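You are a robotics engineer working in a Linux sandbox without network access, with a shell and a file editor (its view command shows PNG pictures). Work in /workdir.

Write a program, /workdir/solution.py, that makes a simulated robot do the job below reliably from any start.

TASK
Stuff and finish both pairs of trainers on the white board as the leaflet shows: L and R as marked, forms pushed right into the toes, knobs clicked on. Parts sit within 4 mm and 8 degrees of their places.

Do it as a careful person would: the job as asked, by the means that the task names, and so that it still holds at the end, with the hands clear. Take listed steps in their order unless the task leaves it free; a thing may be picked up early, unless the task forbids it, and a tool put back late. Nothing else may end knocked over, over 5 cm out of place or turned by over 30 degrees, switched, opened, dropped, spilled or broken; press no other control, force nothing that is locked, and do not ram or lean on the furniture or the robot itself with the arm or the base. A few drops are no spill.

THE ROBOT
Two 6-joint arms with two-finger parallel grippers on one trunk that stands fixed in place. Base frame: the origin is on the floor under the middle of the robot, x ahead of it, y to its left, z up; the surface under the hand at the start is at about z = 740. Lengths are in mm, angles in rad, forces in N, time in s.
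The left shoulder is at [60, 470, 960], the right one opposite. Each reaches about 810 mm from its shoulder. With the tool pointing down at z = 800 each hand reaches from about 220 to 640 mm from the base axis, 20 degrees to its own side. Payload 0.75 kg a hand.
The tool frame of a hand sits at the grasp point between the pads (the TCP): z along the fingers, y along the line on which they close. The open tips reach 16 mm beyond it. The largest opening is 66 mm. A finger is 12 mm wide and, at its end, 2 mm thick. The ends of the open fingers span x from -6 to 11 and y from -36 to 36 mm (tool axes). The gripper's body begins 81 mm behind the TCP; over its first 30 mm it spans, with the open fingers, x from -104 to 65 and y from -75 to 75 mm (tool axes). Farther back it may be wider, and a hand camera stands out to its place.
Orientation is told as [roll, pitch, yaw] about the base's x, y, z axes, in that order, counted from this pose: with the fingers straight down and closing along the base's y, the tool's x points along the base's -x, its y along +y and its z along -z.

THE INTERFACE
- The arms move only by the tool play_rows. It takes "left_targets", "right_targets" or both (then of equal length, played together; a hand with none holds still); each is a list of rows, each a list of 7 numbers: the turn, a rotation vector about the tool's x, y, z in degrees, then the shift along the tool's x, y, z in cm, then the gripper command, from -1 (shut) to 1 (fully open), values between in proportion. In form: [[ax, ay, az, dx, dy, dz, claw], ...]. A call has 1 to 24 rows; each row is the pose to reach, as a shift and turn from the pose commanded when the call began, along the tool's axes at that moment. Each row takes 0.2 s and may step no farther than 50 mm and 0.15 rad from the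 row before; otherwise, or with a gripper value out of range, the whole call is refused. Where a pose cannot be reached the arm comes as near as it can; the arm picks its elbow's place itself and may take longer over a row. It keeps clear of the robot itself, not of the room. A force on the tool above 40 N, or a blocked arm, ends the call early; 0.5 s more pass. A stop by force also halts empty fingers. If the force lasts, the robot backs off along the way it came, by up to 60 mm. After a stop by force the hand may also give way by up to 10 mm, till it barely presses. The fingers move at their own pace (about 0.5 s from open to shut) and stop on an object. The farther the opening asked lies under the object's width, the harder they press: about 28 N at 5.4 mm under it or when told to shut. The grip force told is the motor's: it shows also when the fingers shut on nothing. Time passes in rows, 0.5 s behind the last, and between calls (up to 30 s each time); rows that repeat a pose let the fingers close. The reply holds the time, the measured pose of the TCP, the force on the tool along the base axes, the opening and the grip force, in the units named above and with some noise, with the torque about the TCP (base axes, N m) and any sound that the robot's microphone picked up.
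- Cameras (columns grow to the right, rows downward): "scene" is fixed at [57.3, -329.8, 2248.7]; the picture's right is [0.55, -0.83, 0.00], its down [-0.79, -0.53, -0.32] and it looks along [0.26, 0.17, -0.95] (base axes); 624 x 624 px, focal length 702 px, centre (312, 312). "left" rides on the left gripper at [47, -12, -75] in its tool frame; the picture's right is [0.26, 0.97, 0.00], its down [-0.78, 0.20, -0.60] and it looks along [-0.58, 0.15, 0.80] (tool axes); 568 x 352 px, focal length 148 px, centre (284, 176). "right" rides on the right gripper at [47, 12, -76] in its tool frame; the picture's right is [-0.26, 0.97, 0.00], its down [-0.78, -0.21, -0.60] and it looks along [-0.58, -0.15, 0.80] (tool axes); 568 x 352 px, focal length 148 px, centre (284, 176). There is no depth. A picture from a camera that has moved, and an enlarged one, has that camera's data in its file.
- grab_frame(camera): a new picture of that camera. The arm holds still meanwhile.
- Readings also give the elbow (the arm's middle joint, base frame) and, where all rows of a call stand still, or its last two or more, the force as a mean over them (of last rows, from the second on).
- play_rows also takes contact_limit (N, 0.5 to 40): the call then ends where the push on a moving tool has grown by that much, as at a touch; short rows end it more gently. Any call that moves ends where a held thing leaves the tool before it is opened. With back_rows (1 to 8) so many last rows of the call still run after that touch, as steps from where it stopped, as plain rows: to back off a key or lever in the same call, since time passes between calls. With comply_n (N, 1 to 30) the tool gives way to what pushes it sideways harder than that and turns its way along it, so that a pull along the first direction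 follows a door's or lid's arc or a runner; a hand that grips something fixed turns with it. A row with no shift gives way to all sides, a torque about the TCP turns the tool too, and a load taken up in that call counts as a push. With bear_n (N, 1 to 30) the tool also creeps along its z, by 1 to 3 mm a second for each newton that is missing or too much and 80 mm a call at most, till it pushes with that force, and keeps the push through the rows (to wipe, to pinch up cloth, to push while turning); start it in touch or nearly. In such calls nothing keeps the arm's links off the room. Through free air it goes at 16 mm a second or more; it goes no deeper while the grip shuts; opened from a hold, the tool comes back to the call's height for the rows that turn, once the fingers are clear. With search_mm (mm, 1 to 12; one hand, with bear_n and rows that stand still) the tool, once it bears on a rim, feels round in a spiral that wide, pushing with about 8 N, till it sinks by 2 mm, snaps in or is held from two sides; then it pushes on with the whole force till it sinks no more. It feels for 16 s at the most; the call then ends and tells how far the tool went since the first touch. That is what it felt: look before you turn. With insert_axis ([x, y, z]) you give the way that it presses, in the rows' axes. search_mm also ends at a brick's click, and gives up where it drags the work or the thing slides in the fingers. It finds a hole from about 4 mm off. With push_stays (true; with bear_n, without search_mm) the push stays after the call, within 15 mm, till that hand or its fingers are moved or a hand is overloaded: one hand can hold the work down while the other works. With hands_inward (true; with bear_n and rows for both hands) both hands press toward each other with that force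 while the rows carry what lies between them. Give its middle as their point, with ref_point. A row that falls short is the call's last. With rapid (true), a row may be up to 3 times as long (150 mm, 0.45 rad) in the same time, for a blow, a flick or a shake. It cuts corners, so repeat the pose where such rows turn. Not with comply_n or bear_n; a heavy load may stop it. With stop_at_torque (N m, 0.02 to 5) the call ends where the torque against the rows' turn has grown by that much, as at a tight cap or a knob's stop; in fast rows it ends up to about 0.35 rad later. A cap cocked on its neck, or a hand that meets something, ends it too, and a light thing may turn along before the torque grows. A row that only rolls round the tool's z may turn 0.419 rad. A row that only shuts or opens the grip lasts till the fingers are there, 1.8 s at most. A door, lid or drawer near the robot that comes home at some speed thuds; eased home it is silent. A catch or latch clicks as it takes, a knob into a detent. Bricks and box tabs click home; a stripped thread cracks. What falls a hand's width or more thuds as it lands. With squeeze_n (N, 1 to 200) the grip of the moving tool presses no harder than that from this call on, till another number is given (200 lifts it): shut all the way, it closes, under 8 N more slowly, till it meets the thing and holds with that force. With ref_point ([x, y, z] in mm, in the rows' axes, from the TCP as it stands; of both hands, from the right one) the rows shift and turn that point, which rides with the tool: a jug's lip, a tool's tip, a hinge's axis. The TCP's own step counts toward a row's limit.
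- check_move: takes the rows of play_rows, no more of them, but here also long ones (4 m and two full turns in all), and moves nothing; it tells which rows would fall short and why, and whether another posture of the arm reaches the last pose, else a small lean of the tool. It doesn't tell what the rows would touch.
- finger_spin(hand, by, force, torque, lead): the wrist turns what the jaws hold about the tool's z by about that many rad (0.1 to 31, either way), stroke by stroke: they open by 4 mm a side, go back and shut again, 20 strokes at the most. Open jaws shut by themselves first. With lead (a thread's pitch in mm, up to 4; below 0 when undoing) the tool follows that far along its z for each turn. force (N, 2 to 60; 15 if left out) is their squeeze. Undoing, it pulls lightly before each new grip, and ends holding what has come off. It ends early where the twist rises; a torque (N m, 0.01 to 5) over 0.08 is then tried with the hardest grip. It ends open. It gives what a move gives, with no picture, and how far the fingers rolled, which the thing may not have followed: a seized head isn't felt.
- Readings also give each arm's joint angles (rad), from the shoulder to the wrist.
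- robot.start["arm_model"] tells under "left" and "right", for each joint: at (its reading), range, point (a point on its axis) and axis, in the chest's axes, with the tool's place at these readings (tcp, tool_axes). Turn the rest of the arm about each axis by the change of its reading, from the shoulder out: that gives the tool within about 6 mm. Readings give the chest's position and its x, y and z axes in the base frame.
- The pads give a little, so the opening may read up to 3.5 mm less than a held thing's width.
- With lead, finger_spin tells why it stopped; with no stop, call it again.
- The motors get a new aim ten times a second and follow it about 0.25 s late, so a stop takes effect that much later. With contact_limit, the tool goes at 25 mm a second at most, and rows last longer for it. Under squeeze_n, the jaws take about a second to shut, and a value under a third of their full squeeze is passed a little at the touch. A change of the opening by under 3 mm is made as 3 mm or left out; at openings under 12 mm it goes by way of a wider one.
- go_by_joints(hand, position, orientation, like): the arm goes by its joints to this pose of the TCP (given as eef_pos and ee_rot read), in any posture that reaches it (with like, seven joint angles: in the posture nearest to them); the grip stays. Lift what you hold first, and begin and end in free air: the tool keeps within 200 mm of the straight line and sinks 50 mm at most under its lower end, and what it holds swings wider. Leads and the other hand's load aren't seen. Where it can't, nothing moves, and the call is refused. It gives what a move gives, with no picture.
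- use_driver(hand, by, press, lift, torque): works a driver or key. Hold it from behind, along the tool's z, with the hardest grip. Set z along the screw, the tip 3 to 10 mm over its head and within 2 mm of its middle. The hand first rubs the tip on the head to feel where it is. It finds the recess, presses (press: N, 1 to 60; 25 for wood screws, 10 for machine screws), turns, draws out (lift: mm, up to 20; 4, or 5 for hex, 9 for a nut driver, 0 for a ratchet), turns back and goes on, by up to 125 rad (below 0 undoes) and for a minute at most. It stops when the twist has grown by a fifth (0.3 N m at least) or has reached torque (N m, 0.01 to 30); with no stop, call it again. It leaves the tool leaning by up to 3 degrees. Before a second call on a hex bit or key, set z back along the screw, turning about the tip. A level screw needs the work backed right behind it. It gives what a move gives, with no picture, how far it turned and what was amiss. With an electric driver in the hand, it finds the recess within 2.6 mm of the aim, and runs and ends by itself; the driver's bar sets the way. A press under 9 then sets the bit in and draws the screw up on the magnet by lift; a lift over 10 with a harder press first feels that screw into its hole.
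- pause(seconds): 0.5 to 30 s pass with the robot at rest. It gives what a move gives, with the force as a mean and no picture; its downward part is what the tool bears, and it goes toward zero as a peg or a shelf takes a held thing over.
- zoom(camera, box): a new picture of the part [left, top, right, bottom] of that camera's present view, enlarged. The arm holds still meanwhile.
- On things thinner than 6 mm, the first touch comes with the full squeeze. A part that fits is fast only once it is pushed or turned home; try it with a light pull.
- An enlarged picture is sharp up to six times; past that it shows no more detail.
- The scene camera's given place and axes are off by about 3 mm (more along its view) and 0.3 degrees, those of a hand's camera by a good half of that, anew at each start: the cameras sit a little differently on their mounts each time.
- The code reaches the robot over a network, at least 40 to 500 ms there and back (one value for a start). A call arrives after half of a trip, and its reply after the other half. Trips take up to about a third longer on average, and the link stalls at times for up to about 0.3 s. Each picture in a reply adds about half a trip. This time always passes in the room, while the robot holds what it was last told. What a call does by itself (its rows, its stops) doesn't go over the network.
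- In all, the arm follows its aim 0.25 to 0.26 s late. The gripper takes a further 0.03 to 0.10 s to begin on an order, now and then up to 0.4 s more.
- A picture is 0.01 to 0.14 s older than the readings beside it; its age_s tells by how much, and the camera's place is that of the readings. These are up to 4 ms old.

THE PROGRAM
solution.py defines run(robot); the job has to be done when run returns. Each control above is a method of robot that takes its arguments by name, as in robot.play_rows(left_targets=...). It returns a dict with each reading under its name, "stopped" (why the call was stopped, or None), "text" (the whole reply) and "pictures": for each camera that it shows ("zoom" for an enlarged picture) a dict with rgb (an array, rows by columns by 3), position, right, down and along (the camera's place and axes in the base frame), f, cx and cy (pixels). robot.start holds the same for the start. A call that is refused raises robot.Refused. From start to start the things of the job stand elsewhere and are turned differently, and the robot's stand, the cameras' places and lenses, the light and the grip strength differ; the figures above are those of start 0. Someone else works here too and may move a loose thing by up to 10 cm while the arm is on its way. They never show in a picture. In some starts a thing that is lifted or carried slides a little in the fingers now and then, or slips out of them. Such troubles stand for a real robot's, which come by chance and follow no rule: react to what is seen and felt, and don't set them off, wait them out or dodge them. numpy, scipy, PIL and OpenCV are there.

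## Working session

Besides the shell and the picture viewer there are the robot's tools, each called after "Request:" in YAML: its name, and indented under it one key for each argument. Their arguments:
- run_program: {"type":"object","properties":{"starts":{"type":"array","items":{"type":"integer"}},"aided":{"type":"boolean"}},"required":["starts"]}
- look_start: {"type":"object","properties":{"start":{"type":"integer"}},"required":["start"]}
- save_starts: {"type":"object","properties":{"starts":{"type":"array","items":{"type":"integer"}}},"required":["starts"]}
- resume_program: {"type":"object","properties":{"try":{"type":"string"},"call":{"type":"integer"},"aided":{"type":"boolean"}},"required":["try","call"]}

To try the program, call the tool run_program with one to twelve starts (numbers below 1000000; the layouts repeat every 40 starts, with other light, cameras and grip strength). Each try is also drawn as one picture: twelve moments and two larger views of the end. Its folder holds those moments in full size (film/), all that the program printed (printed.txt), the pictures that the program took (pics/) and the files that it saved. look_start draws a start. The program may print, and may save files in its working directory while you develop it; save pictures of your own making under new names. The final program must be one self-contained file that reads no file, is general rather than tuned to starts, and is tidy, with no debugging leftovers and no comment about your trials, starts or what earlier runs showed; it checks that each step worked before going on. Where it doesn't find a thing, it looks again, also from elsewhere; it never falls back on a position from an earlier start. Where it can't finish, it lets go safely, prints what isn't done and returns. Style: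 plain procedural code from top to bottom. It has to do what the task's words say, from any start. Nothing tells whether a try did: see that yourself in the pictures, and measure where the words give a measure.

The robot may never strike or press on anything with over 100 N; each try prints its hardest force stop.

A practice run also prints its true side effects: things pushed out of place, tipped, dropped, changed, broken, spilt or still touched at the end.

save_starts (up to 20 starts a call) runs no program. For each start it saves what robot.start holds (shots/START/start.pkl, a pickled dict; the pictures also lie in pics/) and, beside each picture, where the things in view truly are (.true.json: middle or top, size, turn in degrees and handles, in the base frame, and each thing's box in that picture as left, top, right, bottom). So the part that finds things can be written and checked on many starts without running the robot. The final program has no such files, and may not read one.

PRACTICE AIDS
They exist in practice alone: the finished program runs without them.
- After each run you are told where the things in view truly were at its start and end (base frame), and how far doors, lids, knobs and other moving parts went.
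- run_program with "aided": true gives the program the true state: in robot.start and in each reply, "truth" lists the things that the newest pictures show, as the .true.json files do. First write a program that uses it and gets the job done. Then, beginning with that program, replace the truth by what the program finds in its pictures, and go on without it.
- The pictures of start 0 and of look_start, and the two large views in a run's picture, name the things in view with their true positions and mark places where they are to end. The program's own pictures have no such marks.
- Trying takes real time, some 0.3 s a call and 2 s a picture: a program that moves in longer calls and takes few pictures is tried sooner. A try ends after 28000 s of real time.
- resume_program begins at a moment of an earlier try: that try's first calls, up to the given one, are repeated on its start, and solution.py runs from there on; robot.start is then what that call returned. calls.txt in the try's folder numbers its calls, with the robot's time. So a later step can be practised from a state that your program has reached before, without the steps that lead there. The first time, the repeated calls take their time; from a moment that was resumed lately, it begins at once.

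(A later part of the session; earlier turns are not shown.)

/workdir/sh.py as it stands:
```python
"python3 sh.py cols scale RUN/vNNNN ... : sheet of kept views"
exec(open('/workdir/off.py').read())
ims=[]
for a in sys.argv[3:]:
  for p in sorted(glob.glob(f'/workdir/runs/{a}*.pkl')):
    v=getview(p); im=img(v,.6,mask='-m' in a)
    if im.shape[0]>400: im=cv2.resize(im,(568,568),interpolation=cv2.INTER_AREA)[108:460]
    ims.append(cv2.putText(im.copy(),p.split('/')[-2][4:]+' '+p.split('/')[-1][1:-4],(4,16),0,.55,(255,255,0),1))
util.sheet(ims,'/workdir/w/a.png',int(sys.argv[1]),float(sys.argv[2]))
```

```bash
cd /workdir; cat src/7_go*
```

```text
# ---------------------------------------------------------------- going about

def park_angles(hand):
    return inverse(hand, tool([130, -720 * SIDE[hand], 1020], -1.3 * SIDE[hand]))


def travel(hand, end):
    """Go to a posture by a clear route. An empty hand keeps above all that might lie on the table."""
    arm, leg = S.arm[hand], S.arm[hand].leg
    if leg is None:
        path = route(hand, arm.q, end, room_without(floor=100), 66)
    else:
        path = route(hand, arm.q, end, room_without(leg.thing), leg.grips.widths[1],
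                     apply(inv(leg.grip), SOLID[leg.thing.kind][::7]), leg.thing.kind == "shoe")
    if path is None:
        raise Trouble("the %s hand has no clear way" % hand)
    follow(hand, path)
    if arm.lost:
        jump(hand, end)


def park(*hands):
    for hand in hands:
        if abs(S.arm[hand].q - park_angles(hand)).max() > 0.1:
            travel(hand, park_angles(hand))


def reach(hand, T, opening=None):
    """Bring a hand to a pose in free air, with the other one out of the way. The fingers widen only there."""
    arm = S.arm[hand]
    park(*SIDE.keys() - {hand})
    if opening is not None:
        arm.claw = min(arm.claw, opening / 33 - 1)
    travel(hand, joints_for(hand, T))
    if opening is not None and arm.claw < opening / 33 - 1:
        set_claw(hand, opening)


def calibrate(hand):
    """Learn the arm's errors by looking at the empty board from several postures."""
    arm, middle = S.arm[hand], apply(S.board, [-30, -40 * SIDE[hand], TOP])
    way, room = bearing(hand, middle), room_without(floor=100)
    for aside, lean, roll in np.array([(0, 35, 0), (55, 35, -10), (0, 12, 70), (-55, 35, 10), (-35, 45, -50), (30, 45, 70),
                                       (0, 15, -30), (-30, 25, 0), (30, 25, 0), (0, 20, 30), (-70, 25, 0), (70, 25, 0)]) * DEG:
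        T = tool(middle, way + aside, lean, roll) @ shift(z=-165 / np.cos(lean) ** 0.7)
        T = shift(*-max(norm(wrist(hand, T)) - 580, 0) * np.array([np.cos(way), np.sin(way), 0])) @ T
        if len(arm.sightings) < 7 and np.isfinite(strain(hand, T[None])) and hand_clearance(room, hand, T, 66) >= 15:
            reach(hand, T)
            view = look(hand, box_corners(S.board, (-130, -205, 0), (130, 205, 20)))
            sight_board(hand, view, (0.14, 0.07, 0.04, 0.03, 0)[min(len(arm.sightings), 4)])
    if len(arm.sightings) < 4:
        raise Trouble("the %s camera does not find the board" % hand)


# ---------------------------------------------------------------- keeping track of things

def all_found():
    return not any(lacking(kind) for kind in ("shoe", "form", "knob", "ring", "card"))


def lose(thing):
    """Give up the known place of a loose thing."""
    if not thing.knob:
        forget(thing)
    S.missed_at = thing.pose[:3, 3]


def go_to_look(poses, costs=0.0):
    """Bring the open hand that gets there best to one of the poses. Gives that hand, or None."""
    room = room_without(floor=100)
    costs = costs + np.array([strain(hand, poses[None]) + crowding(hand_clearance(room, hand, poses, 66) - 5) for hand in SIDE])
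    if not np.isfinite(costs.min()):
        return None
    side, k = np.unravel_index(costs.argmin(), costs.shape)
    reach(list(SIDE)[side], poses[k], 66)
    return list(SIDE)[side]


def look_from_above(spot):
    """A view of the table around a spot, or None."""
    hand = go_to_look(flat(*spot[:2], np.arange(24) * np.pi / 12) @ tool((-130, 0, 230), 0.0, -10 * DEG))
    return hand and look(hand, box_corners(flat(*spot[:2]), (-120, -120, 0), (120, 120, 40)))


def survey():
    """Find what is lacking: in the scene camera's view, then from above where that view is hidden or it was missed."""
    clear_hands()
    view = look_over_table()
    for thing in [t for t in S.things if not t.placed]:
        fit = refine([view], thing, thing.pose)
        if fit.shown > 30 and fit.share < 0.35:
            lose(thing)
    find_loose(view)
    spots = apply(S.board, grid((-170, -30, 90), np.arange(-520, 521, 130), [0]))
    seen = [in_view(view, *pixels(view, spot + block((-60, -60, 5), (60, 60, 5), 15))).mean() for spot in spots]
    far = 0.003 * spots[:, 0] if S.missed_at is None else 0.01 * norm(spots - S.missed_at)
    for spot in spots[np.argsort(seen + far)]:
        view = None if all_found() else look_from_above(spot)
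        if view is not None:
            find_loose(view)


def sight(hand, thing, radius=7):
    """Measure a thing anew with the hand's camera. Tells whether it was there."""
    region = box_corners(thing.pose, (-10, -25, 55), (85, 25, 75)) if thing.kind == "shoe" else solid_of(thing)
    view = look(hand, np.vstack([region + 15, region - 15]))
    leg = S.arm[hand].leg
    if leg is not None:
        hide(view, apply(where(hand) @ inv(leg.grip), SOLID[leg.thing.kind] * 1.05))
    return locate(view, thing, radius) or locate(view, thing, 18)


def confirm(hand, thing):
    if not sight(hand, thing):
        lose(thing)
        raise Trouble("the %s is not where it was" % name_of(thing))


# ---------------------------------------------------------------- picking up and setting down

def go_over(leg):
    """Hover over the thing and check where it is."""
    reach(leg.hand, shift(z=HOVER) @ leg.thing.pose @ leg.grip, leg.grips.opening)
    confirm(leg.hand, leg.thing)


def holds(leg):
    return leg.grips.widths[0] < S.arm[leg.hand].width < leg.grips.widths[1]


def check_hold(leg):
    if not holds(leg):
        raise Trouble("the %s is not held well" % name_of(leg.thing))


def measure_grip(leg):
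    """Correct the grip by how the held thing shows in the hand's camera."""
    hand, thing = leg.hand, leg.thing
    T = where(hand) @ inv(leg.grip)
    view = look(hand, apply(T, np.vstack([SOLID[thing.kind] + 12, SOLID[thing.kind] - 12])))
    fit = align([view], lambda view, T: edges_of(thing, view, T), T, [0.06] * 3 + [3] * 3, (16, 11, 8, 5, 4, 3), view.hand[:3, 3])
    if fits(fit):
        leg.origin, leg.grip = leg.origin @ inv(T) @ fit.pose, inv(fit.pose) @ view.hand


def come_down(hand, T):
    glide(hand, shift(z=12) @ T)
    settle(hand, shift(z=12) @ T)
    glide(hand, T, step=5)


def take(leg, lift=HOVER):
    """Grip the thing that the hand hovers over and lift it."""
    hand, thing, arm = leg.hand, leg.thing, S.arm[leg.hand]
    T = thing.pose @ leg.grip
    come_down(hand, T)
    settle(hand, T, 2.2, 3)
    miss = (inv(T) @ where(hand))[:3, 3]
    if norm(miss) > 5:
        raise Trouble("something keeps the hand from the %s" % name_of(thing))
    leg.grip, leg.origin, arm.leg = leg.grip @ shift(miss[0], 0, miss[2]), thing.pose, leg
    set_claw(hand, 0)
    if not holds(leg):
        let_go(leg, thing.pose, shift(z=HOVER) @ thing.pose)
        raise Trouble("the fingers miss the %s" % name_of(thing))
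    arm.load = float(thing.kind == "shoe")
    glide(hand, shift(z=min(lift, 20)) @ T, step=6)
    glide(hand, shift(z=lift) @ T)
    check_hold(leg)


def fetch(leg):
    """Pick the thing up and carry it to the start of its path."""
    take(leg)
    reach(leg.hand, leg.path[0] @ leg.grip)
    check_hold(leg)


def let_go(leg, T, away):
    """Open the fingers on the thing at pose T and withdraw to where it would have the pose away."""
    hand, arm = leg.hand, S.arm[leg.hand]
    leg.thing.pose, arm.leg, arm.load = T, None, 0.0
    set_claw(hand, leg.grips.parting)
    for _ in range(4):
        if arm.width < leg.grips.parting - 3:
            # The fingers have spread against something and would take it along.
            set_claw(hand, leg.grips.widths[0])
            glide(hand, shift(z=4) @ where(hand))
            set_claw(hand, leg.grips.parting)
    glide(hand, away @ leg.grip, step=9)


def set_down(leg, T):
    come_down(leg.hand, T @ leg.grip)
    S.arm[leg.hand].load = 0.0
    settle(leg.hand, T @ leg.grip, 1.0, 3)
    let_go(leg, T, shift(z=HOVER) @ T)


def advance(leg):
    """Do one leg. Tells whether the thing now hangs over its goal."""
    if leg is None:
        raise Trouble("no grip and no way are free")
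    go_over(leg)
    fetch(leg)
    if not leg.last:
        set_down(leg, leg.path[-1])
    return leg.last


def shift_to(thing, places, grips=None):
    """Do one leg toward one of the places on the table. Tells whether the thing has been set down there."""
    leg = plan(thing, places, grips=grips) if places else None
    if advance(leg):
        set_down(leg, leg.path[-1])
        confirm(leg.hand, thing)
    return leg.last


def seek(leg, end, depth):
    """Lower the held thing by depth to its end pose, trying around where it snags. Gives the hand's pose there or None."""
    hand, angle = leg.hand, np.arange(19) * 2.4
    for aside in shift(*(1.5 * np.sqrt(np.arange(19)) * [np.cos(angle), np.sin(angle)])):
        T = aside @ end @ leg.grip
        if holds(leg) and allowed(joints_for(hand, np.array([shift(z=depth) @ T, T])), 0.01).all():
            glide(hand, shift(z=depth) @ T, step=8)
            settle(hand, shift(z=depth) @ T, 1.0)
            press(hand, shift(z=-1.5) @ T, step=3)
            if holds(leg) and where(hand)[2, 3] < T[2, 3] + 3:
                return T
    return None


def lower_into(leg, end, rim):
    """Lower the held thing from just over a rim to its end pose. Gives the hand's pose there."""
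    T = seek(leg, end, rim + 4 - apply(end, SOLID[leg.thing.kind])[:, 2].min())
    if T is None:
        raise Trouble("the %s does not go in" % name_of(leg.thing))
    return T


def put_back(leg):
    """Return the held thing to where it was taken."""
    over = shift(z=HOVER) @ leg.origin
    reach(leg.hand, over @ leg.grip)
    if leg.thing.kind == "card" and seek(leg, leg.origin, 19) is not None:
        let_go(leg, leg.origin, over)
    else:
        set_down(leg, leg.origin)


def clear_hands():
    """Leave nothing in the hands and take them out of the way."""
    for arm in S.arm.values():
        if arm.leg is not None and arm.width > 4:
            put_back(arm.leg)
        elif arm.leg is not None:
            lose(arm.leg.thing)
            arm.leg, arm.load = None, 0.0
    park(*SIDE)
    return True
```

```bash
cd /workdir; cat src/3_vision*
```

```text
# ---------------------------------------------------------------- pictures

LIGHT, RED, WARM, BLUE = range(4)
PLATE = (176.0, 841.0)


def camera_pose(picture):
    R = np.array([picture["right"], picture["down"], picture["along"]], float).T
    return pose(Rotation.from_matrix(R).as_matrix(), picture["position"])


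def make_view(picture, place):
    """A picture with its camera's true pose and the colour channels in which edges are sought."""
    rgb = np.asarray(picture["rgb"]).astype(np.float32)
    r, g, b = np.moveaxis(cv2.GaussianBlur(rgb, (0, 0), 0.8), 2, 0)
    return SimpleNamespace(rgb=rgb, place=place, f=picture["f"], centre=np.array([picture["cx"], picture["cy"]]) - 0.5,
                           size=np.array(rgb.shape[1::-1]), channels=np.stack([b, r - g, r - b, b - g]),
                           free=np.ones(rgb.shape[:2], bool), blurred={})


def pixels(view, points):
    """Where points of the base frame show in a view, and how far ahead of it they are."""
    P = apply(inv(view.place), points)
    return view.f * P[..., :2] / np.maximum(P[..., 2:], 1e-3) + view.centre, P[..., 2]


def in_view(view, uv, depth):
    u, v = np.moveaxis(np.clip(uv, 0, view.size - 1).astype(int), -1, 0)
    return (depth > 15) & (uv > 2).all(-1) & (uv < view.size - 3).all(-1) & view.free[v, u]


def sample(channels, which, uv):
    height, width = channels.shape[1:]
    u, v = np.clip(uv[..., 0], 0, width - 1), np.clip(uv[..., 1], 0, height - 1) + height * which
    return cv2.remap(channels.reshape(-1, width), u.astype(np.float32), v.astype(np.float32), cv2.INTER_LINEAR)


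def from_above(view, frame, half, grain):
    """The view laid flat on the plane of a frame: colours, where they are valid, and each cell's place."""
    x, y = np.meshgrid(np.arange(half[0], -half[0] - 1e-6, -grain), np.arange(half[1], -half[1] - 1e-6, -grain),
                       indexing="ij")
    points = apply(frame, np.stack([x, y, 0 * x], -1))
    uv, depth = pixels(view, points)
    valid = in_view(view, uv, depth)
    uv = np.clip(uv, -1, view.size).astype(np.float32)
    return cv2.remap(view.rgb, uv[..., 0], uv[..., 1], cv2.INTER_LINEAR), valid, points


def zoom_box(whole, points):
    """The box of a camera's view that holds the points, or None if they are not in it."""
    uv, depth = pixels(whole, points)
    if (depth < 15).all():
        return None
    uv = np.clip(uv[depth >= 15], 0, whole.size)
    half = np.clip(np.max(np.ptp(uv, axis=0) / whole.size), 1 / 6, 1) * whole.size / 2
    middle = np.clip((uv.min(0) + uv.max(0)) / 2, half, whole.size - half)
    return [int(round(v)) for v in np.r_[middle - half, middle + half]]


FINGER = np.array([[x, y, z] for z, xs, thick in ((17, (-3, 10), 3.5), (-50, (-27, 35), 33))
                   for x in xs for y in (-1, thick)], float)


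def hide(view, points):
    """Mark what lies behind the hull of the points as not seen."""
    hull = cv2.convexHull(np.clip(pixels(view, points)[0], -2e4, 2e4).astype(np.int32))
    view.free &= cv2.fillConvexPoly(np.zeros(view.free.shape, np.uint8), hull, 1) == 0


def mask_fingers(view, width):
    for side in (1, -1):
        hide(view, apply(view.hand, (FINGER + [0, width / 2, 0]) * [1, side, 1]))


def mask_arms(view):
    cube = grid((-1, 1), (-1, 1), (-1, 1))
    hide(view, grid((0, PLATE[0]), (-590, 590), PLATE[1:]))
    for hand, arm in S.arm.items():
        joints = [shoulder(hand) - [0, 0, 150], shoulder(hand), elbow(hand, arm.q), apply(arm.read, [0, 0, -HAND])]
        for a, b, girth in zip(joints, joints[1:], (70, 45, 35)):
            hide(view, np.vstack([a + girth * cube, b + girth * cube]))
        hide(view, apply(arm.read, np.vstack([grid((-105, 60), (-75, 75), (-75, -140)), grid([0], (-36, 36), (16, -200))])))


def look(camera, points=None):
    """A new view from a camera, enlarged on the given points."""
    whole = S.whole[camera]
    whole.place = S.scene_place if camera == "scene" else where(camera) @ true_seat(camera)
    box = None if points is None else zoom_box(whole, points)
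    if box is None or box[2] - box[0] > 0.95 * whole.size[0]:
        picture = S.robot.grab_frame(camera=camera)["pictures"][camera]
    else:
        picture = S.robot.zoom(camera=camera, box=box)["pictures"]["zoom"]
    view = make_view(picture, whole.place)
    if camera != "scene":
        view.q, view.hand = S.arm[camera].q, where(camera)
        mask_fingers(view, S.arm[camera].width)
    return view


def look_over_table():
    """One fine view of the table, pieced together from evenly exposed enlargements of the scene camera."""
    whole = look("scene")
    uv = pixels(whole, apply(S.board, grid(np.arange(-240, 300, 20), np.arange(-620, 621, 20), (0, 90))))[0]
    rgb, tile = np.zeros((*3 * whole.size[::-1], 3), np.float32), whole.size // 3
    for cell in grid(range(3), range(3)):
        if (uv // tile == cell).all(1).sum() > 3:
            box, (left, top) = np.r_[cell * tile, cell * tile + tile], cell * whole.size
            part = S.robot.zoom(camera="scene", box=box.tolist())["pictures"]["zoom"]["rgb"]
            gain = whole.rgb[box[1]:box[3], box[0]:box[2]].mean((0, 1)) / np.mean(part, (0, 1))
            rgb[top:top + whole.size[1], left:left + whole.size[0]] = gain * part
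    cx, cy = 3 * (whole.centre + 0.5)
    view = make_view(dict(rgb=rgb, f=3 * whole.f, cx=cx, cy=cy), whole.place)
    view.free = rgb.any(2)
    mask_arms(view)
    return view


# ---------------------------------------------------------------- edge models
# An edge is a row: point, tangent, channel. The channel grows toward the tangent's right.

def chain(points, step=4.0, channel=LIGHT):
    rows = []
    points = np.asarray(points, float)
        length = norm(b - a)
        n = max(1, round(length / step))
        rows += [np.r_[a + (b - a) * (i + 0.5) / n, (b - a) / length, channel] for i in range(n)]
    return np.array(rows)


def polygon(xy, z, step=4.0, sign=1, channel=LIGHT):
    """A level polygon whose channel is lower inside (sign 1) or higher inside (sign -1)."""
    P = np.c_[xy, np.full(len(xy), z)]
    if sign * np.cross(P, np.roll(P, -1, 0))[:, 2].sum() < 0:
        P = P[::-1]
    return chain(np.vstack([P, P[:1]]), step, channel)


def circle(centre, radius, n=24, sign=1, channel=LIGHT):
    a = sign * np.arange(n) * 2 * np.pi / n
    c, s, zero = np.cos(a), np.sin(a), np.zeros(n)
    return np.c_[centre + radius * np.c_[c, s, zero], -sign * s, sign * c, zero, zero + channel]


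def rectangle(x, y, half_x, half_y):
    return np.array([[-1, -1], [1, -1], [1, 1], [-1, 1]]) * [half_x, half_y] + [x, y]


def moved(T, edges):
    return np.c_[apply(T, edges[:, :3]), edges[:, 3:6] @ T[:3, :3].T, edges[:, 6]]


def project_edges(view, edges):
    uv, depth = pixels(view, edges[:, :3])
    t = pixels(view, edges[:, :3] + 0.2 * edges[:, 3:6])[0] - uv
    t /= norm(t)[:, None] + 1e-9
    return uv, np.c_[t[:, 1], -t[:, 0]] * -1, in_view(view, uv, depth)


def find_edges(view, edges, reach):
    """For each model edge, the nearest strong step in the picture along its normal."""
    uv, n, visible = project_edges(view, edges)
    s = np.arange(-reach - 1, reach + 1.01, 0.5)
    profile = sample(view.channels, edges[:, 6:], uv[:, None] + s[:, None] * n[:, None])
    g, s = profile[:, 2:] - profile[:, :-2], s[1:-1]
    i, j = np.clip(np.argmax(g * np.exp(-0.5 * (s / reach) ** 2), 1), 1, len(s) - 2), np.arange(len(edges))
    a, b, c = g[j, i - 1], g[j, i], g[j, i + 1]
    offset = s[i] + 0.5 * np.clip(0.5 * (a - c) / np.minimum(a - 2 * b + c, -1e-6), -1, 1)
    weight = np.clip(b / 10, 0, 1) * (b > 1.8) * (b >= a) * (b >= c) * visible
    return uv + offset[:, None] * n, n, weight, visible


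def align(views, model, start, doubt, reaches=(10, 6, 4, 3, 2, 2), centre=None):
    """Refine the pose of a model on the edges in the views.

    model(view, pose) gives edges in the thing's frame; doubt is how far the start may be off
    (three turns about centre, three shifts). Gives the pose, the number of edges that were met,
    their share of those in view, and the information matrix.
    """
    centre = start[:3, 3] if centre is None else centre
    d, prior = np.zeros(6), np.diag(np.asarray(doubt, float) ** -2)
    for reach in reaches:
        T = nudge(d, centre) @ start
        shapes = [model(view, T) for view in views]
        hits = [find_edges(view, moved(T, edges), reach) for view, edges in zip(views, shapes)]
        scale = 0.25 * reach
        for _ in range(3):
            T = nudge(d, centre) @ start
            info, pull, met, shown = np.zeros((6, 6)), np.zeros(6), 0, 0
            for view, edges, (uv, n, weight, visible) in zip(views, shapes, hits):
                P = apply(T, edges[:, :3])
                now, depth = pixels(view, P)
                miss = np.sum((uv - now) * n, 1) * visible
                G = np.c_[view.f * n, -np.sum(n * (now - view.centre), 1)] / np.maximum(depth, 15)[:, None]
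                G = G @ view.place[:3, :3].T * visible[:, None]
                J = np.c_[np.cross(P - centre - d[3:], G), G]
                k = weight / (1 + (miss / scale) ** 2) / max(1, scale) ** 2
                info, pull = info + J.T @ (J * k[:, None]), pull + J.T @ (k * miss)
                met, shown = met + np.sum((weight > 0) & (abs(miss) < 0.6 * reach)), shown + visible.sum()
            d = d + np.linalg.solve(info + prior, pull - prior @ d)
    return SimpleNamespace(pose=nudge(d, centre) @ start, met=met, shown=shown, share=met / max(shown, 1), info=info)


def rate(view, edges, poses, blur):
    """How well the edges lie on steps in the picture, at each of the poses."""
    if blur not in view.blurred:
        view.blurred[blur] = np.stack([cv2.GaussianBlur(c, (0, 0), blur) for c in view.channels])
    uv, depth = pixels(view, apply_each(poses, edges[:, :3]))
    t = pixels(view, apply_each(poses, edges[:, :3] + 0.2 * edges[:, 3:6]))[0] - uv
    n = np.stack([-t[..., 1], t[..., 0]], -1) * blur / (norm(t)[..., None] + 1e-9)
    step = sample(view.blurred[blur], edges[:, 6], uv + n) - sample(view.blurred[blur], edges[:, 6], uv - n)
    return (np.clip(step, -10, 25) * in_view(view, uv, depth)).mean(1)


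# ---------------------------------------------------------------- the board

FLOOR, TOP = 9.0, 17.0
BAY_FLOOR, BOARD_TOP = 8.0, 16.0
BAY_Y = (150.0, 50.0, -50.0, -150.0)
SLOT, SLOT_TOP, PEG_TOP = 119.0, 31.0, 36.0
PEGS = {"black": (-110.0, 100.0), "orange": (-110.0, -100.0)}
GLYPH = {"L": [np.array([[17.3, 12], [-17.3, 12], [-17.3, -13.7], [-11.9, -13.7], [-11.9, 5], [17.3, 5]])],
         "R": [np.array([[16.6, 14.2], [-16.7, 14.2], [-16.7, 7.4], [-3.9, 7.4], [-3.9, -1], [-16.7, -8.9],
                         [-16.7, -16.3], [-3, -7.5], [-0.7, -11.5], [3.8, -14.5], [8.9, -14.7], [13.3, -12.5],
                         [15.6, -9], [16.6, -4.6]]),
               np.array([[11.3, 7.5], [11.3, -2.8], [10.9, -5.4], [8.7, -7.7], [4.2, -7.7], [2.4, -6.3],
                         [1.3, -4.3], [1.3, 7.5]])]}


def letter(name, x, y, z, scale, step=4.0):
    return np.vstack([polygon(xy * scale + [x, y], z, step, 1 - 2 * i) for i, xy in enumerate(GLYPH[name])])


def board_edges():
    parts = []
    for name, y in zip("LRLR", BAY_Y):
        parts += [polygon(rectangle(-34, y, 25, 15), FLOOR, 5), letter(name, 41, y, FLOOR + 0.2, 1),
                  letter(name, -116.1, y, TOP + 0.1, 0.5, 3)]
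    for s in (1, -1):
        parts += [chain([[128.1 * s, 190 * s, TOP], [128.1 * s, -190 * s, TOP]], 8),
                  chain([[-116 * s, 202.1 * s, TOP], [116 * s, 202.1 * s, TOP]], 8)]
    return np.vstack(parts)


BOARD = board_edges()


def spot_board(view):
    """The board's rough pose, by matching a drawing of it to the view laid flat."""
    grain = 2.5
    drawing = np.ones((int(250 / grain), int(396 / grain), 3), np.float32)
    for i, (name, y) in enumerate(zip("LRLR", BAY_Y)):
        shapes = [(rectangle(-34, y, 25, 15), (0.85, 0.35, 0.15) if i > 1 else (0.2, 0.2, 0.2)),
                  (GLYPH[name][0] + [41, y], (0.2, 0.2, 0.2))]
        for xy, colour in shapes:
            cells = (np.array(drawing.shape[1::-1]) - 1) / 2 - xy[:, ::-1] / grain
            cv2.fillPoly(drawing, [np.round(cells).astype(np.int32)], colour)
    found = []
    for yaw in np.arange(-12, 13, 3) * DEG:
        rgb, _, points = from_above(view, flat(520, 0, yaw, TABLE + FLOOR), (350, 500), grain)
        score = cv2.matchTemplate(rgb, drawing, cv2.TM_CCOEFF_NORMED)
        i, j = np.unravel_index(score.argmax(), score.shape)
        found.append((score.max(), *points[i + len(drawing) // 2, j + drawing.shape[1] // 2, :2], yaw))
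    return flat(*max(found)[1:])


def box_corners(T, low, high):
    return apply(T, grid(*zip(low, high)))


def find_board():
    """Fix the board's pose and correct the scene camera's place on it."""
    rough = spot_board(look("scene"))
    view = look("scene", box_corners(rough, (-150, -220, 0), (150, 220, 20)))
    fit = align([view], lambda *_: BOARD, rough, [0.004, 0.004, 0.05, 8, 8, 4], (14, 10, 6, 4, 3, 2, 2))
    if fit.met < 250 or fit.share < 0.55:
        return False
    S.board = flat(*fit.pose[:2, 3], heading(fit.pose))
    S.scene_place = S.board @ inv(fit.pose) @ S.scene_place
    return True


def sight_board(hand, view, span):
    """Locate the hand's camera on the board, seeking over span rad, and refit the arm's errors."""
    eye, start = view.place[:3, 3], S.board
    if span:
        steps = np.arange(-span, span + 1e-6, 0.014)
        turns = grid(steps, steps, steps[::2]) @ view.place[:3, :3].T
        poses = np.array([nudge(np.r_[w, 0, 0, 0], eye) @ start for w in turns])
        start = poses[rate(view, BOARD[::3], poses, 3).argmax()]
    fit = align([view], lambda *_: BOARD, start, [0.05] * 3 + [15] * 3, (14, 10, 6, 4, 3, 2, 2), eye)
    if fit.met < 110 or fit.share < 0.6:
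        return False
    spread = np.linalg.inv(fit.info) * 0.3 + np.diag([0.0012] * 3 + [0.3] * 3) ** 2
    S.arm[hand].sightings.append((view.q, S.board @ inv(fit.pose) @ view.place, np.linalg.inv(np.linalg.cholesky(spread))))
    fit_errors(hand)
    return True


def start_cameras():
    pictures = S.robot.start["pictures"]
    S.whole = {name: make_view(pictures[name], camera_pose(pictures[name])) for name in ("scene", *SIDE)}
    S.scene_place = S.whole["scene"].place
```

```bash
cd /workdir; cat src/4_things*
```

```text
# ---------------------------------------------------------------- the things
# Each kind has a solid (points on its surface) and a model that gives its edges for a view.

POST = np.array([41.4, 0, 77.6])
DISC = pose(ry(0.23), (79.6, 0, 53.9))
LABEL = np.array([-14.2, 0, 71.5])
LACES = (((16, 24, 63.2), (15.9, 14.4, 66.8), (13.8, 1.8, 68.9), (9.3, -14.7, 69.1), (6, -27, 63.9)),
         ((5.9, 27, 63.9), (4.1, 15.7, 68.6), (-0.3, -3.7, 70), (-2.6, -15.3, 69.4), (-4.1, -27, 64.3)),
         ((36.5, 11, 65.2), (30.8, 24.6, 62.4), (25.4, 29.2, 61.2), (14.7, 31.6, 61.4), (4.9, 31.6, 64.2)))
KNOB_ON = 68.0
CARD_IN_STAND = 5.0


def block(low, high, step=2.0):
    return grid(*[np.linspace(a, b, int((b - a) / step) + 2) for a, b in zip(low, high)])


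def drum(radius, height, centre=(0, 0, 0), hole=0.0):
    r, a, z = grid(np.linspace(hole, radius, 8), np.arange(48) * np.pi / 24, (0, height)).T
    return np.c_[r * np.cos(a), r * np.sin(a), z] + centre


def shoe_solid():
    stations = [-105, -100, -90, -75, -55, -30, -10, 20, 45, 77, 97, 107, 111]
    x, u = grid(np.arange(-105, 111.1, 2), np.linspace(-1, 1, 41)).T
    y = u * np.interp(x, stations, [2, 15, 27, 35, 37.5, 35, 33.5, 38, 40, 35, 24, 14, 2])
    z = np.interp(x, stations, [40, 70, 81, 77, 65, 64, 72, 68, 63, 54, 46, 38, 30]) * (1 - 0.4 * u ** 12)
    collar = (x < -18) & (np.minimum((x + 45) / 44, 0) ** 2 + (y / 30) ** 2 < 1)
    return np.vstack([np.c_[x, y, np.where(collar, 19, z)], np.c_[x, y, 0 * z],
                      block((-111, -7, 90), (-96, 7, 94)), drum(10.3, 15.6, POST - [0, 0, 15.6])])


def form_solid():
    stations = [-51, -40, -25, -10, 5, 20, 32, 42, 48, 51]
    x, a = grid(np.r_[np.arange(-51, 44, 2.5), 44:51.1], np.linspace(0, np.pi, 41)).T
    w = np.interp(x, stations, [17.6, 20.9, 25.2, 27.4, 27.5, 25.9, 22.8, 17.4, 10, 1.5])
    h = np.interp(x, stations, [31, 33, 31.5, 28.8, 24.7, 20, 15, 10, 7, 6.5])
    return np.vstack([np.c_[x, (w - 1) * np.sign(np.cos(a)) * abs(np.cos(a)) ** 0.5, 6.3 + (h - 6.3) * np.sin(a) ** 3],
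                      np.c_[x, w * np.cos(a), 0 * x], np.c_[x, w * np.sign(np.cos(a)), 0 * x + 5]])


SOLID = {"shoe": shoe_solid(), "form": form_solid(), "knob": np.vstack([drum(13.3, 9.8), drum(12, 11.4)]),
         "ring": drum(13.2, 14, hole=7), "card": block((-1.5, -25, 0), (1.5, 25, 75))}
STAND = np.vstack([block((-18, -32, 0), (18, 32, 4)), block((-7, -30, 4), (7, 30, 19))]) - [0, 0, CARD_IN_STAND]


def outline(view, T, points, sign=1, channel=LIGHT):
    """The edges where a convex solid ends in a view."""
    uv = pixels(view, apply(T, points))[0].astype(np.float32)
    ring = cv2.convexHull(uv, returnPoints=False)[::-sign, 0]
    ring = np.r_[ring, ring[0]]
    along = np.r_[0, np.cumsum(norm(np.diff(uv[ring], axis=0)))]
    return chain(resample(points[ring], along, np.linspace(0, along[-1], 65)), 1e3, channel)


def unhidden(view, T, edges, solid):
    """The edges that a convex part of the same thing does not cover."""
    hull = cv2.convexHull(pixels(view, apply(T, solid))[0].astype(np.float32))
    return edges[[cv2.pointPolygonTest(hull, tuple(uv), False) < 0 for uv in pixels(view, apply(T, edges[:, :3]))[0]]]


def lace_edges():
    """Both sides of the light laces and of the cord around the tongue."""
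    middle = np.vstack([chain(np.array(lace) * [1, side, 1], 9) for lace in LACES for side in (1, -1)])
    across = np.c_[0.6 * np.cross([0, 0, 1], middle[:, 3:6]), np.zeros((len(middle), 4))]
    return np.vstack([middle + across, (middle - across) * [1, 1, 1, -1, -1, -1, 1]])


SHOE_MARKS = np.vstack([lace_edges(), polygon(rectangle(*LABEL[:2], 3.25, 6), LABEL[2], 2, -1, BLUE)])


def shoe_edges(shoe, view, T):
    aside = {"L": -1.6, "R": 1.6}.get(shoe.side, 0)
    marks = np.vstack([moved(shift(y=aside) @ DISC, circle(np.zeros(3), 10.1, 32, -1)), SHOE_MARKS])
    if shoe.knob:
        knob = SOLID["knob"] + [POST[0], 0, KNOB_ON]
        return np.vstack([unhidden(view, T, marks, 1.15 * knob - 0.15 * POST), outline(view, T, knob, -1)[::2]])
    return np.vstack([unhidden(view, T, marks, drum(12, 16, POST - [0, 0, 16])),
                      circle(POST, 5.86, 24, -1, RED), circle(POST, 2.3, 8, 1, RED)])


def form_depth(view, shoe):
    """How far forward the form lies in a shoe, by the arch of its back; None if that does not show."""
    half = np.array([(16.3, 1.5), (13.6, 13), (11.3, 21), (9.1, 26), (6.5, 28.4)])
    arch = chain(np.c_[np.full(10, -50.5), np.r_[half, half[::-1] * [-1, 1]]], 2.0)
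    poses = shoe.pose @ shift(*grid(np.arange(25, 54), np.arange(-8, 9), [19]).T)
    fit = align([view], lambda *_: arch, poses[rate(view, arch, poses, 3).argmax()], [1e-4] * 3 + [3, 3, 0.01], (7, 5, 4, 4))
    return (inv(shoe.pose) @ fit.pose)[0, 3] if fits(fit) else None


def edges_of(thing, view, T):
    if thing.kind == "shoe":
        return shoe_edges(thing, view, T)
    if thing.kind == "knob":
        top = circle([0, 0, 11.3], 12.0, 48, -1)
        near = top[:, :2] @ apply(inv(T), view.place[:3, 3])[:2] > 0
        return top if fineness(view, T[:3, 3]) < 4 else np.vstack([outline(view, T, SOLID["knob"], -1), top[near]])
    if thing.kind == "card":
        edges = outline(view, T, grid((-1.5, 1.5), (-25, 25), (0, 75)), -1, WARM)
        return edges[apply(T, edges[:, :3])[:, 2] > ground(T[:3, 3]) + 22]
    if thing.colour == "orange":
        edges = outline(view, T, SOLID["ring"], -1, WARM)
        return np.vstack([edges[edges[:, 2] > 13], circle([0, 0, 14], 4.8, 16, 1, WARM)])
    return outline(view, T, SOLID[thing.kind])


def new_thing(kind, T, colour=None):
    return SimpleNamespace(kind=kind, pose=T, colour=colour, side=None, knob=False, placed=False, deeper=0.0)


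def known(kind, colour=None, side=None):
    return [t for t in S.things if t.kind == kind and colour in (None, t.colour) and side in (None, t.side)]


def lacking(kind, colour=None):
    """Whether there is one more such thing than is known."""
    fitted = {"form": len(S.stuffed), "knob": sum(shoe.knob for shoe in known("shoe"))}.get(kind, 0)
    return len(known(kind, colour)) + fitted < (1 if colour else {"ring": 2, "card": 1}.get(kind, 4))


def add_thing(view, thing):
    S.things.append(thing)
    hide(view, solid_of(thing))


def forget(thing):
    S.things = [other for other in S.things if other is not thing]


def name_of(thing):
    return " ".join(word for word in (thing.colour, thing.side, thing.kind) if word)


def slot_pose():
    return S.board @ shift(SLOT, 0, BOARD_TOP)


def card_in_mouth(tip, back):
    """The card in the mouth of the slot, tipped about a lower corner and leaning back by so many degrees."""
    side, depth = np.copysign(1, tip), min(12 - 0.4 * abs(tip), 2 + 60 / max(back, 1))
    corner = S.board @ shift(SLOT + depth * np.tan(back * DEG) / 2, 0.1 * tip - 25 * side, SLOT_TOP - depth)
    return corner @ pose(rx(tip * DEG) @ ry(-back * DEG)) @ shift(y=25 * side)


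def in_stand(thing):
    return thing.kind == "card" and norm((thing.pose - slot_pose())[:2, 3]) > 25


def solid_of(thing):
    """The thing's surface in the base frame, with a shoe's knob or the card's stand."""
    parts = [SOLID[thing.kind]] + [SOLID["knob"] + [POST[0], 0, KNOB_ON]] * thing.knob + [STAND] * int(in_stand(thing))
    return apply(thing.pose, np.vstack(parts))


# ---------------------------------------------------------------- finding things

def fineness(view, p):
    """Pixels to a mm at a point."""
    return view.f / max(pixels(view, p)[1], 20)


def search(view, thing, radius, turn):
    """The thing's best rough pose within a radius and a turn of the pose that it is taken to have."""
    step = max(radius / 6, 1.0)
    steps = np.arange(-radius, radius + 0.1, step)
    slides = shift(*grid(steps, steps).T)
    pivot = apply(thing.pose, POST * (thing.kind == "shoe"))
    blur, found = int(np.clip(0.7 * step * fineness(view, pivot), 1.5, 8)), []
    for yaw in np.linspace(-turn, turn, 2 * int(turn / (0.05 if thing.kind == "shoe" else 0.1)) + 1):
        T = nudge(np.r_[0, 0, yaw, 0, 0, 0], pivot) @ thing.pose
        rating = rate(view, edges_of(thing, view, T), slides @ T, blur)
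        found.append((rating.max(), slides[rating.argmax()] @ T))
    return max(found, key=lambda f: f[0])[1]


def refine(views, thing, T, tilt=0.001, rise=0.1, slide=5.0):
    """Fit the thing's edges from a rough pose."""
    pivot = apply(T, POST * (thing.kind == "shoe"))
    first = np.clip(3.5 * fineness(views[0], pivot), 4, 16)
    turn = 1e-4 if thing.kind in ("knob", "ring") else 0.1
    return align(views, lambda view, T: edges_of(thing, view, T), T, [tilt, tilt, turn, slide, slide, rise],
                 np.round(np.geomspace(first, max(2, first / 3.5), 5)), pivot)


def fits(fit):
    return fit.share > 0.55 and fit.met >= 22


def match_card(view, card, radius, turn):
    """The card's best fit. It can lean in its stand and in the slot, and hang in the mouth of the slot."""
    if in_stand(card):
        upright = flat(*card.pose[:2, 3], heading(card.pose), ground(card.pose[:3, 3]) + CARD_IN_STAND)
        down, starts = search(view, new_thing("card", upright), radius, turn), []
    else:
        down, starts = slot_pose(), [card.pose, *[card_in_mouth(*way) for way in grid((-12, -4, 4, 12), (10, 20, 30))]]
    starts += [down @ pose(ry(lean * DEG)) for lean in (0, -4.5, 4.5)]
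    return max((refine([view], card, T, 0.05, 2) for T in starts), key=lambda fit: fit.met)


def locate(view, thing, radius):
    """Correct a thing's pose from a view. A shoe's marks tell whether it is tilted or rides on a rim."""
    shoe, turn = thing.kind == "shoe", 0.02 * radius * (thing.kind not in ("knob", "ring"))
    if thing.kind == "card":
        fit = match_card(view, thing, radius, turn)
    else:
        fit = refine([view], thing, search(view, thing, radius, turn), *((0.05, 4) if shoe else (0.004, 0.3)))
    if fits(fit) and (thing.kind == "card" or shoe and not sits_level(fit.pose)):
        thing.pose = fit.pose
    elif fits(fit):
        level = flat(*fit.pose[:2, 3], heading(fit.pose), ground(fit.pose[:3, 3]) if shoe else thing.pose[2, 3])
        thing.pose = refine([view], thing, level, 1e-4, 0.01).pose
    return fits(fit)


def sits_level(T):
    return T[2, 2] > np.cos(1.5 * DEG) and abs(T[2, 3] - ground(T[:3, 3])) < 2.2


def colours_at(view, points):
    uv, depth = pixels(view, points)
    u, v = np.clip(uv, 0, view.size - 1).round().astype(int).T
    return view.rgb[v, u][in_view(view, uv, depth)]


def shades(rgb, table):
    """How much each pixel has of the colours that tell the things apart, from 0 to 1."""
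    r, g, b = np.moveaxis(rgb / table + 0.03, -1, 0)
    warm, reddish = (r - b) / (r + b), (r - g) / (r + g)
    levels = dict(black=-1.25 * np.log(np.maximum(r, b)) * (g < 1.5 * r), orange=np.minimum(warm - 0.2, reddish - 0.14) / 0.08 * (r > 0.5),
                  yellow=np.minimum(warm - 0.2, 0.17 - reddish) / 0.08 * (r > 0.4), red=(reddish - 0.1) / 0.25,
                  blue=((b - g) / (b + g) - 0.08) / 0.15, white=0.4 + 0.6 * np.log(np.minimum(g, b)))
    return {name: np.clip(level, 0, 1) for name, level in levels.items()}


def table_colour(view):
    points = apply(S.board, grid(np.arange(-225, 120, 10), np.arange(-560, 561, 10), [0]))
    rgb = colours_at(view, points[(abs(points - S.board[:3, 3])[:, :2] > [135, 210]).any(1)])
    grey = rgb[np.ptp(rgb, axis=1) < 0.3 * rgb.max(1)]
    return np.percentile(grey, 70, axis=0) if len(grey) else np.full(3, 128.0)


def round_mean(level, inner, outer):
    r = norm(grid(np.arange(-outer, outer + 1), np.arange(-outer, outer + 1))).reshape(2 * outer + 1, -1)
    ring = ((r >= inner) & (r <= outer)).astype(np.float32)
    return cv2.filter2D(level.astype(np.float32), -1, ring / ring.sum())


def seeds(view, table, height, colour, inside, outside, least):
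    """Places on the table where a ring of a colour at some height stands out from the ring around it, best first."""
    rgb, valid, points = from_above(view, S.board @ shift(30, 0, height), (270, 620), 1.0)
    level = shades(rgb, table)[colour] * valid
    score = round_mean(level, *inside) - round_mean(level, *outside)
    peaks = (score > least) & (score == cv2.dilate(score, np.ones((25, 25)))) & valid
    kept = []
    for p in points[peaks][np.argsort(-score[peaks])]:
        if len(kept) < 12 and all(norm(p - other) > 18 for other in kept):
            kept.append(p)
    return kept


def ground(p):
    """The height on which a small thing would lie at a place."""
    x, y, _ = apply(inv(S.board), p)
    in_bay = np.hypot(max(abs(x) - 68, 0), min(abs(y - np.array(BAY_Y)))) < 42
    return TABLE + (0 if abs(x) > 128 or abs(y) > 202 else BAY_FLOOR if in_bay else BOARD_TOP)


def on_ground(view, seed, height):
    """Slide a seed along its ray to that height over the ground, and give the ground there."""
    eye = view.place[:3, 3]
    z = ground(eye + (seed - eye) * (eye[2] - TABLE - BAY_FLOOR - height) / (eye[2] - seed[2]))
    return *(eye + (seed - eye) * (eye[2] - z - height) / (eye[2] - seed[2]))[:2], z


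def share_of(view, table, colour, points):
    rgb = colours_at(view, points)
    return shades(rgb, table)[colour].mean() if len(rgb) else 0.0


def read_side(view, T):
    """The letter on a shoe's disc, or None if it is not clear."""
    scores = {}
    for side, aside in (("L", -1.6), ("R", 1.6)):
        rgb, _, _ = from_above(view, T @ shift(y=aside) @ DISC, (8, 8), 0.25)
        drawing = np.ones((53, 53), np.float32)
        for i, xy in enumerate(GLYPH[side]):
            cv2.fillPoly(drawing, [np.round(26 - 1.32 * xy[:, ::-1]).astype(np.int32)], i)
        drawing = cv2.GaussianBlur(drawing, (0, 0), 2)[:, 4:-4]
        scores[side] = cv2.matchTemplate(np.ascontiguousarray(rgb[..., 1]), drawing, cv2.TM_CCOEFF_NORMED).max()
    return max(scores, key=scores.get) if abs(scores["L"] - scores["R"]) > 0.15 else None


def find_shoes(view, table):
    for seed in seeds(view, table, POST[2], "red", (3, 5), (7, 9), 0.3):
        x, y, z = on_ground(view, seed, POST[2])
        poses = flat(x, y, np.arange(90) * np.pi / 45, z) @ shift(-POST[0])
        marks = [share_of(view, table, "white", apply(T @ DISC, drum(9, 0)[-96::4]))
                 + share_of(view, table, "blue", apply(T, LABEL + block((-2, -4, 0), (2, 4, 0)))) for T in poses]
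        shoe = new_thing("shoe", poses[np.argmax(marks)])
        rough, doubt = search(view, shoe, 3, 0.1), (0.01, 1)
        if refine([view], shoe, rough, *doubt).share < 0.7:
            doubt = (0.15, 8)
        fit = refine([view], shoe, rough, *doubt)
        if fit.share > 0.6 and fit.met > 35:
            vamp = apply(fit.pose, grid((58, 64, 70), (-18, -14, 14, 18), [54]))
            shoe.colour = "orange" if share_of(view, table, "orange", vamp) > 0.6 else "black"
            shoe.side = read_side(view, fit.pose)
            shoe.pose = refine([view], shoe, fit.pose, *doubt).pose
            if shoe.side and not known("shoe", shoe.colour, shoe.side):
                add_thing(view, shoe)


# kind, colour, height of the spot, rings inside and outside, least contrast, search radius and turn
SPOTS = (("card", "yellow", 50, (0, 8), (40, 42), 0.1, 30, np.pi / 2),
         ("form", "black", 15, (0, 22), (58, 60), 0.3, 24, np.pi),
         ("ring", "orange", 8, (6, 11), (22, 24), 0.4, 8, 0),
         ("ring", "black", 8, (6, 11), (22, 24), 0.2, 8, 0),
         ("knob", "white", 11.5, (0, 10), (14, 16), 0.06, 4, 0))


def looks_right(view, table, thing, fit, colour):
    """Whether a fitted thing shows its edges and its colour."""
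    points = SOLID[thing.kind] * [0.8, 0.8, 1]
    top = apply(fit.pose, points[points[:, 2] > 0.7 * points[:, 2].max() - 15 * (thing.kind == "form")])
    share = share_of(view, table, colour, top)
    return fits(fit) and share > (0.3 if colour in ("white", "black") else 0.5)


def find_loose(view):
    """Add the things that are lacking and show in a view."""
    table = table_colour(view)
    for thing in S.things:
        hide(view, solid_of(thing))
    if lacking("shoe"):
        find_shoes(view, table)
    for points in fixtures():
        hide(view, points)
    for kind, colour, height, inside, outside, least, radius, turn in SPOTS:
        own_colour = colour if kind == "ring" else None
        for seed in seeds(view, table, height, colour, inside, outside, least) if lacking(kind, own_colour) else []:
            if not lacking(kind, own_colour) or not in_view(view, *pixels(view, seed)):
                continue
            x, y, z = on_ground(view, seed, height)
            thing = new_thing(kind, flat(x, y, 0, z + CARD_IN_STAND * (kind == "card")), own_colour)
            fit = refine([view], thing, search(view, thing, radius, turn))
            if kind == "form":
                thing.pose = fit.pose @ pose(rz(np.pi))
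                fit = max(fit, refine([view], thing, search(view, thing, 12, 0.2)), key=lambda f: f.met)
            if kind == "card" and not fits(fit):
                thing.pose = fit.pose
                fit = match_card(view, thing, 8, 0.2)
            if looks_right(view, table, thing, fit, colour):
                thing.pose = fit.pose
                add_thing(view, thing)


def fixtures():
    """The leaflet, the slot and the bays' colour patches, which are not to be taken for loose things."""
    return [apply(S.board, points) for points in (
        np.vstack([grid([135], (-320, 320), [0]), grid((260, 360), (-320, 320), (0, 290))]),
        grid((110, 128), (-32, 32), (16, 32)), *[grid((-60, -8), (y - 16, y + 16), [FLOOR]) for y in BAY_Y])]
```

```bash
cd /workdir; python3 sh.py 3 0.9 057_start17/v0743 057_start17/v0756 057_start5/v1610; cat w/d1.txt | cut -c1-200; cat exp/job.py | head -80; cat dev_tail.py
```

```text
20 [437. -40.] OK 31s sR4 sL3 sL4 sR3 fL3 fL4 fR3 fR6>(-130,-300,0@119) fR3 kL3 kL3 kR3 kR5 rR7>(-130,-250,0@0) rR4 rR7>(-130,-250,0@0) rR4 cR3
22 [537.  69.] OK 32s sR7>(-35,-50,16@-90) sL3 sL4 sL3 sR6>(120,-450,0@-90) sR3 fL3 fR8>(-185,-250,0@-59) fL5 fL9>(10,450,0@59) fL6 fR4 kL3 kL3 kL3 kR3 rR8>(-203,-50,0@0) rL4 rR7 cL3
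21 [437. -37.] FAIL 18s sR4 sL3 sL3 sR3 fL3 fR5 fR4 [FAILED 21 bring_near(3,): no grip and no way are free]
# full job with logging; RESUME = (run, checkpoint) continues from a checkpoint
def nearest_truth(kind, p):
    name = {'shoe': 'trainer'}.get(kind, kind)
    ts = truths(name) if S.robot.truth else []
    return min(ts, key=lambda t: norm(np.array(t['centre']) - p)) if ts else None
MID = dict(shoe=47, form=16, knob=5.75, ring=7, card=37.5, stand=9)
def vs_truth(kind, T):
    p = apply(T, [0, 0, MID[kind]]); t = nearest_truth(kind, p)
    if t is None: return ''
    c = np.array(t['centre']) + OFF
    yaw = wrap(heading(T) - (t['yaw'] + 90) * DEG) / DEG
    if kind == 'card': yaw = (yaw + 90) % 180 - 90
    return 'truth-me %s' % np.round(c - p, 1) + (' yaw %.1f' % -yaw if kind in ('shoe', 'form', 'card') else '') + ' tilt %d/%d' % (t['tilt'], np.arccos(min(1, T[2, 2])) / DEG)
def rel(T):
    D = inv(S.board) @ T
    return '(%.1f %.1f %.1f @%.1f)' % (*D[:3, 3], heading(D) / DEG)
OFF = np.zeros(3)
def wrapped(name, after=None, before=None):
    f = globals()[name]
    def g(*a, **k):
        if before: before(*a)
        out = f(*a, **k)
        if after: after(out, *a)
        return out
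    g.__name__ = name
    globals()[name] = g
LAST = {}; MOVES = open('moves.pkl', 'wb')
def in_shoe(shoe):
    if not S.robot.truth: return ''
    s = nearest_truth('shoe', shoe.pose[:3, 3] + [0, 0, 47]); f = nearest_truth('form', apply(shoe.pose, [10, 0, 35]))
    if s is None: return ''
    out = 'shoe %s tilt %d' % (rel(shift(*OFF) @ true_pose(s)), s['tilt'])
    if f is not None:
        c = apply(inv(true_pose(s)), f['centre'])
        if norm(c) < 120 and abs(c[1]) < 40: c[1] += {'L': -0.7, 'R': 0.7}[shoe.side]; out += ' form %s yaw %.0f tilt %d' % (np.round(c, 1), wrap((f['yaw'] - s['yaw']) * DEG) / DEG, f['tilt'])
    return out
def peek(hand, tag):
    if AIDED: keep(look(hand, box_corners(where(hand), (-50, -55, -10), (50, 55, 60))), tag)
def set_off():
    global OFF
    d = [apply(t.pose, [0, 0, MID[t.kind]]) - nearest_truth(t.kind, t.pose[:3, 3])['centre'] for t in S.things if t.kind in ('knob', 'ring', 'form')] if S.robot.truth else []
    if d and not hasattr(S, 'off'): S.off = np.r_[np.median(d, 0)[:2], 0]
    OFF = getattr(S, 'off', OFF)
def tcard():
    t = truths('card') if S.robot.truth else []; t = [x for x in t if 'stand' not in x['name']]
    return '%s tilt %d yaw %d' % (apply(inv(S.board), np.array(t[0]['centre']) + OFF).round(1), t[0]['tilt'], t[0]['yaw']) if t else 'unseen'
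def cstate(T):
    D = inv(S.board) @ T; z = D[:3, 2]
    return '%s tip %.1f back %.1f yaw %.1f' % (apply(D, [0, 0, 37.5]).round(1), np.arcsin(z[1]) / DEG, -np.arcsin(z[0]) / DEG, (heading(D) / DEG + 90) % 180 - 90)
def instrument():
    wrapped('fingers_into', lambda o, *a: LAST.update(hand=o[0]))
    wrapped('fingertip', lambda p, hand, shoe: LAST.setdefault('tips', []).append('%.0f,%.0f,%.0f' % tuple(p)))
    wrapped('push_form', lambda o, b: log('  pushed', o, ' '.join(LAST.pop('tips', []))))
    wrapped('look', lambda v, *a: LAST.update(view=v))
    wrapped('align', lambda f, *a: LAST.update(al=f))
    def after_depth(d, v, shoe):
        v.thing = pickle.loads(pickle.dumps(shoe)); keep(v, 'arch'); log('  RESULT seen', d and round(d, 1), '%d/%d' % (LAST['al'].met, LAST['al'].shown), in_shoe(shoe))
    wrapped('form_depth', after_depth)
    wrapped('look_over_table', lambda v: keep(v, 'table'))
    wrapped('refine', lambda f, *a: LAST.update(fit=f))
    wrapped('calibrate', lambda o, h: log('cal', h, len(S.arm[h].sightings), np.round([norm((true_tool(h, q) @ true_seat(h))[:3, 3] - seen[:3, 3]) for q, seen, w in S.arm[h].sightings], 1)))
    def after_survey(o):
        if AIDED: look('scene'); set_off()
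        log('survey', all_found(), rel(np.eye(4)), ' '.join(name_of(t).replace(' ', '_') + rel(t.pose) for t in S.things) if not all_found() else '', 'off', OFF)
    wrapped('survey', after_survey)
    wrapped('look_from_above', lambda v, spot: (log('lookout', spot, v is not None), v is not None and keep(v, 'lookout')))
    def after_sight(ok, hand, thing, *a):
        v, f = LAST['view'], LAST['fit']; v.thing = pickle.loads(pickle.dumps(thing)); v.before = LAST['pose']; v.board = S.board; keep(v, 'sight_' + thing.kind)
        log('  sight', name_of(thing), ok, '%d/%d' % (f.met, f.shown), rel(thing.pose), 'moved %s' % np.round((thing.pose - LAST['pose'])[:2, 3], 1), vs_truth(thing.kind, thing.pose))
    wrapped('sight', after_sight, lambda hand, thing, *a: LAST.update(pose=thing.pose))
    wrapped('go_over', before=lambda leg: log(' leg', name_of(leg.thing), 'cost %.1f' % leg.cost, leg.hand, int(np.argmin(abs(leg.grips.poses - leg.grip).sum((1, 2)))), 'to', rel(leg.path[-1]), '' if leg.last else 'REGRIP'))
    def held(leg, tag):
        peek(leg.hand, tag); log('  ' + tag, 'width', S.arm[leg.hand].width, 'q', S.arm[leg.hand].q, vs_truth(leg.thing.kind, where(leg.hand) @ inv(leg.grip)) if AIDED else '')
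    wrapped('fetch', lambda o, leg: held(leg, 'held'))
    wrapped('seek', lambda T, leg, b, d: (log('  seek FAILED') if T is None else log('  seek aside', np.round((T - b @ leg.grip)[:2, 3], 1), 'lag %.1f' % (where(leg.hand) - T)[2, 3]), held(leg, 'in')))
    wrapped('let_go', before=lambda leg, T, away: log('  let go', diff(where(leg.hand), T @ leg.grip), S.arm[leg.hand].width))
    wrapped('drag_form', lambda o, b: log('  dragged', ' '.join(LAST.pop('tips', [])), in_shoe(shoe_of(b))))
    wrapped('plan_fingers', lambda o, *a: log('  fingers', '%.1f' % o[0], o[1]))
    def after_tip(p, hand, shoe):
        peek(hand, 'tip'); log('  tip', np.round(p, 1), in_shoe(shoe))


# ================================================================ DEV ONLY
import pickle, time, traceback, os, glob
np.set_printoptions(precision=2, suppress=True, linewidth=180)
_LOG = open('log.txt', 'w'); _print = print
def log(*a):
    _print('[%d]' % getattr(S.robot, 'n', 0), *a, file=_LOG); _LOG.flush()
def show(T):
    return '(%.1f %.1f %.1f | %s)' % (*T[:3, 3], np.round(Rotation.from_matrix(T[:3, :3]).as_euler('xyz', degrees=True), 1))
def diff(A, B):
    return 'dp %s dr %s' % (np.round(A[:3, 3] - B[:3, 3], 1), np.round(rotvec(A @ inv(B)) / DEG, 1))
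class Counter:
    def __init__(self, robot, n=0):
        self.r, self.n, self.start, self.Refused, self.truth, self.clock = robot, n, robot.start, robot.Refused, robot.start.get('truth'), 0
        self.last = robot.start
    def __getattr__(self, name):
        f = getattr(self.r, name)
        def call(**k):
            self.n += 1
            out = f(**k)
            if out.get('truth'): self.truth = out['truth']
            self.clock = out.get('clock', self.clock); self.last = out if 'left_ft_force' in out else self.last
            return out
        return call
def checkpoint(name):
    d = {k: v for k, v in vars(S).items() if k not in ('robot', 'whole')}; d['whole'] = {n: SimpleNamespace(**{**vars(v), 'rgb': None, 'channels': None, 'free': None}) for n, v in S.whole.items()}
    pickle.dump((S.robot.n, d), open('ck_%s.pkl' % name, 'wb'))
    log('CHECKPOINT', name, 'call', S.robot.n, 'clock', S.robot.clock)
def restore(robot, path):
    n, d = pickle.load(open(path, 'rb'))
    vars(S).update(d); S.robot = Counter(robot, n)
    for a in S.arm.values(): a.load = getattr(a, 'load', 0)
KEPT = []
def keep(view, tag=''):
    v = {k: x for k, x in vars(view).items() if k not in ('channels', 'rgb', 'blurred')}
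    v['rgb'] = np.clip(view.rgb, 0, 255).astype(np.uint8); v['tag'] = tag; v['call'] = S.robot.n; v['truth'] = S.robot.truth
    pickle.dump(v, open('v%04d_%s.pkl' % (S.robot.n, tag), 'wb'))
    return view
def true_pose(t):
    return flat(*t['centre'][:2], (t['yaw'] + 90) * DEG, t['foot_top_z'][0])
def truths(name):
    return [t for t in S.robot.truth if t['name'].endswith(name)]
def run(robot):
    try:
        experiment(robot)
    except BaseException:
        _print(traceback.format_exc(), file=_LOG); _LOG.flush()
        _print(traceback.format_exc()[-300:])
```

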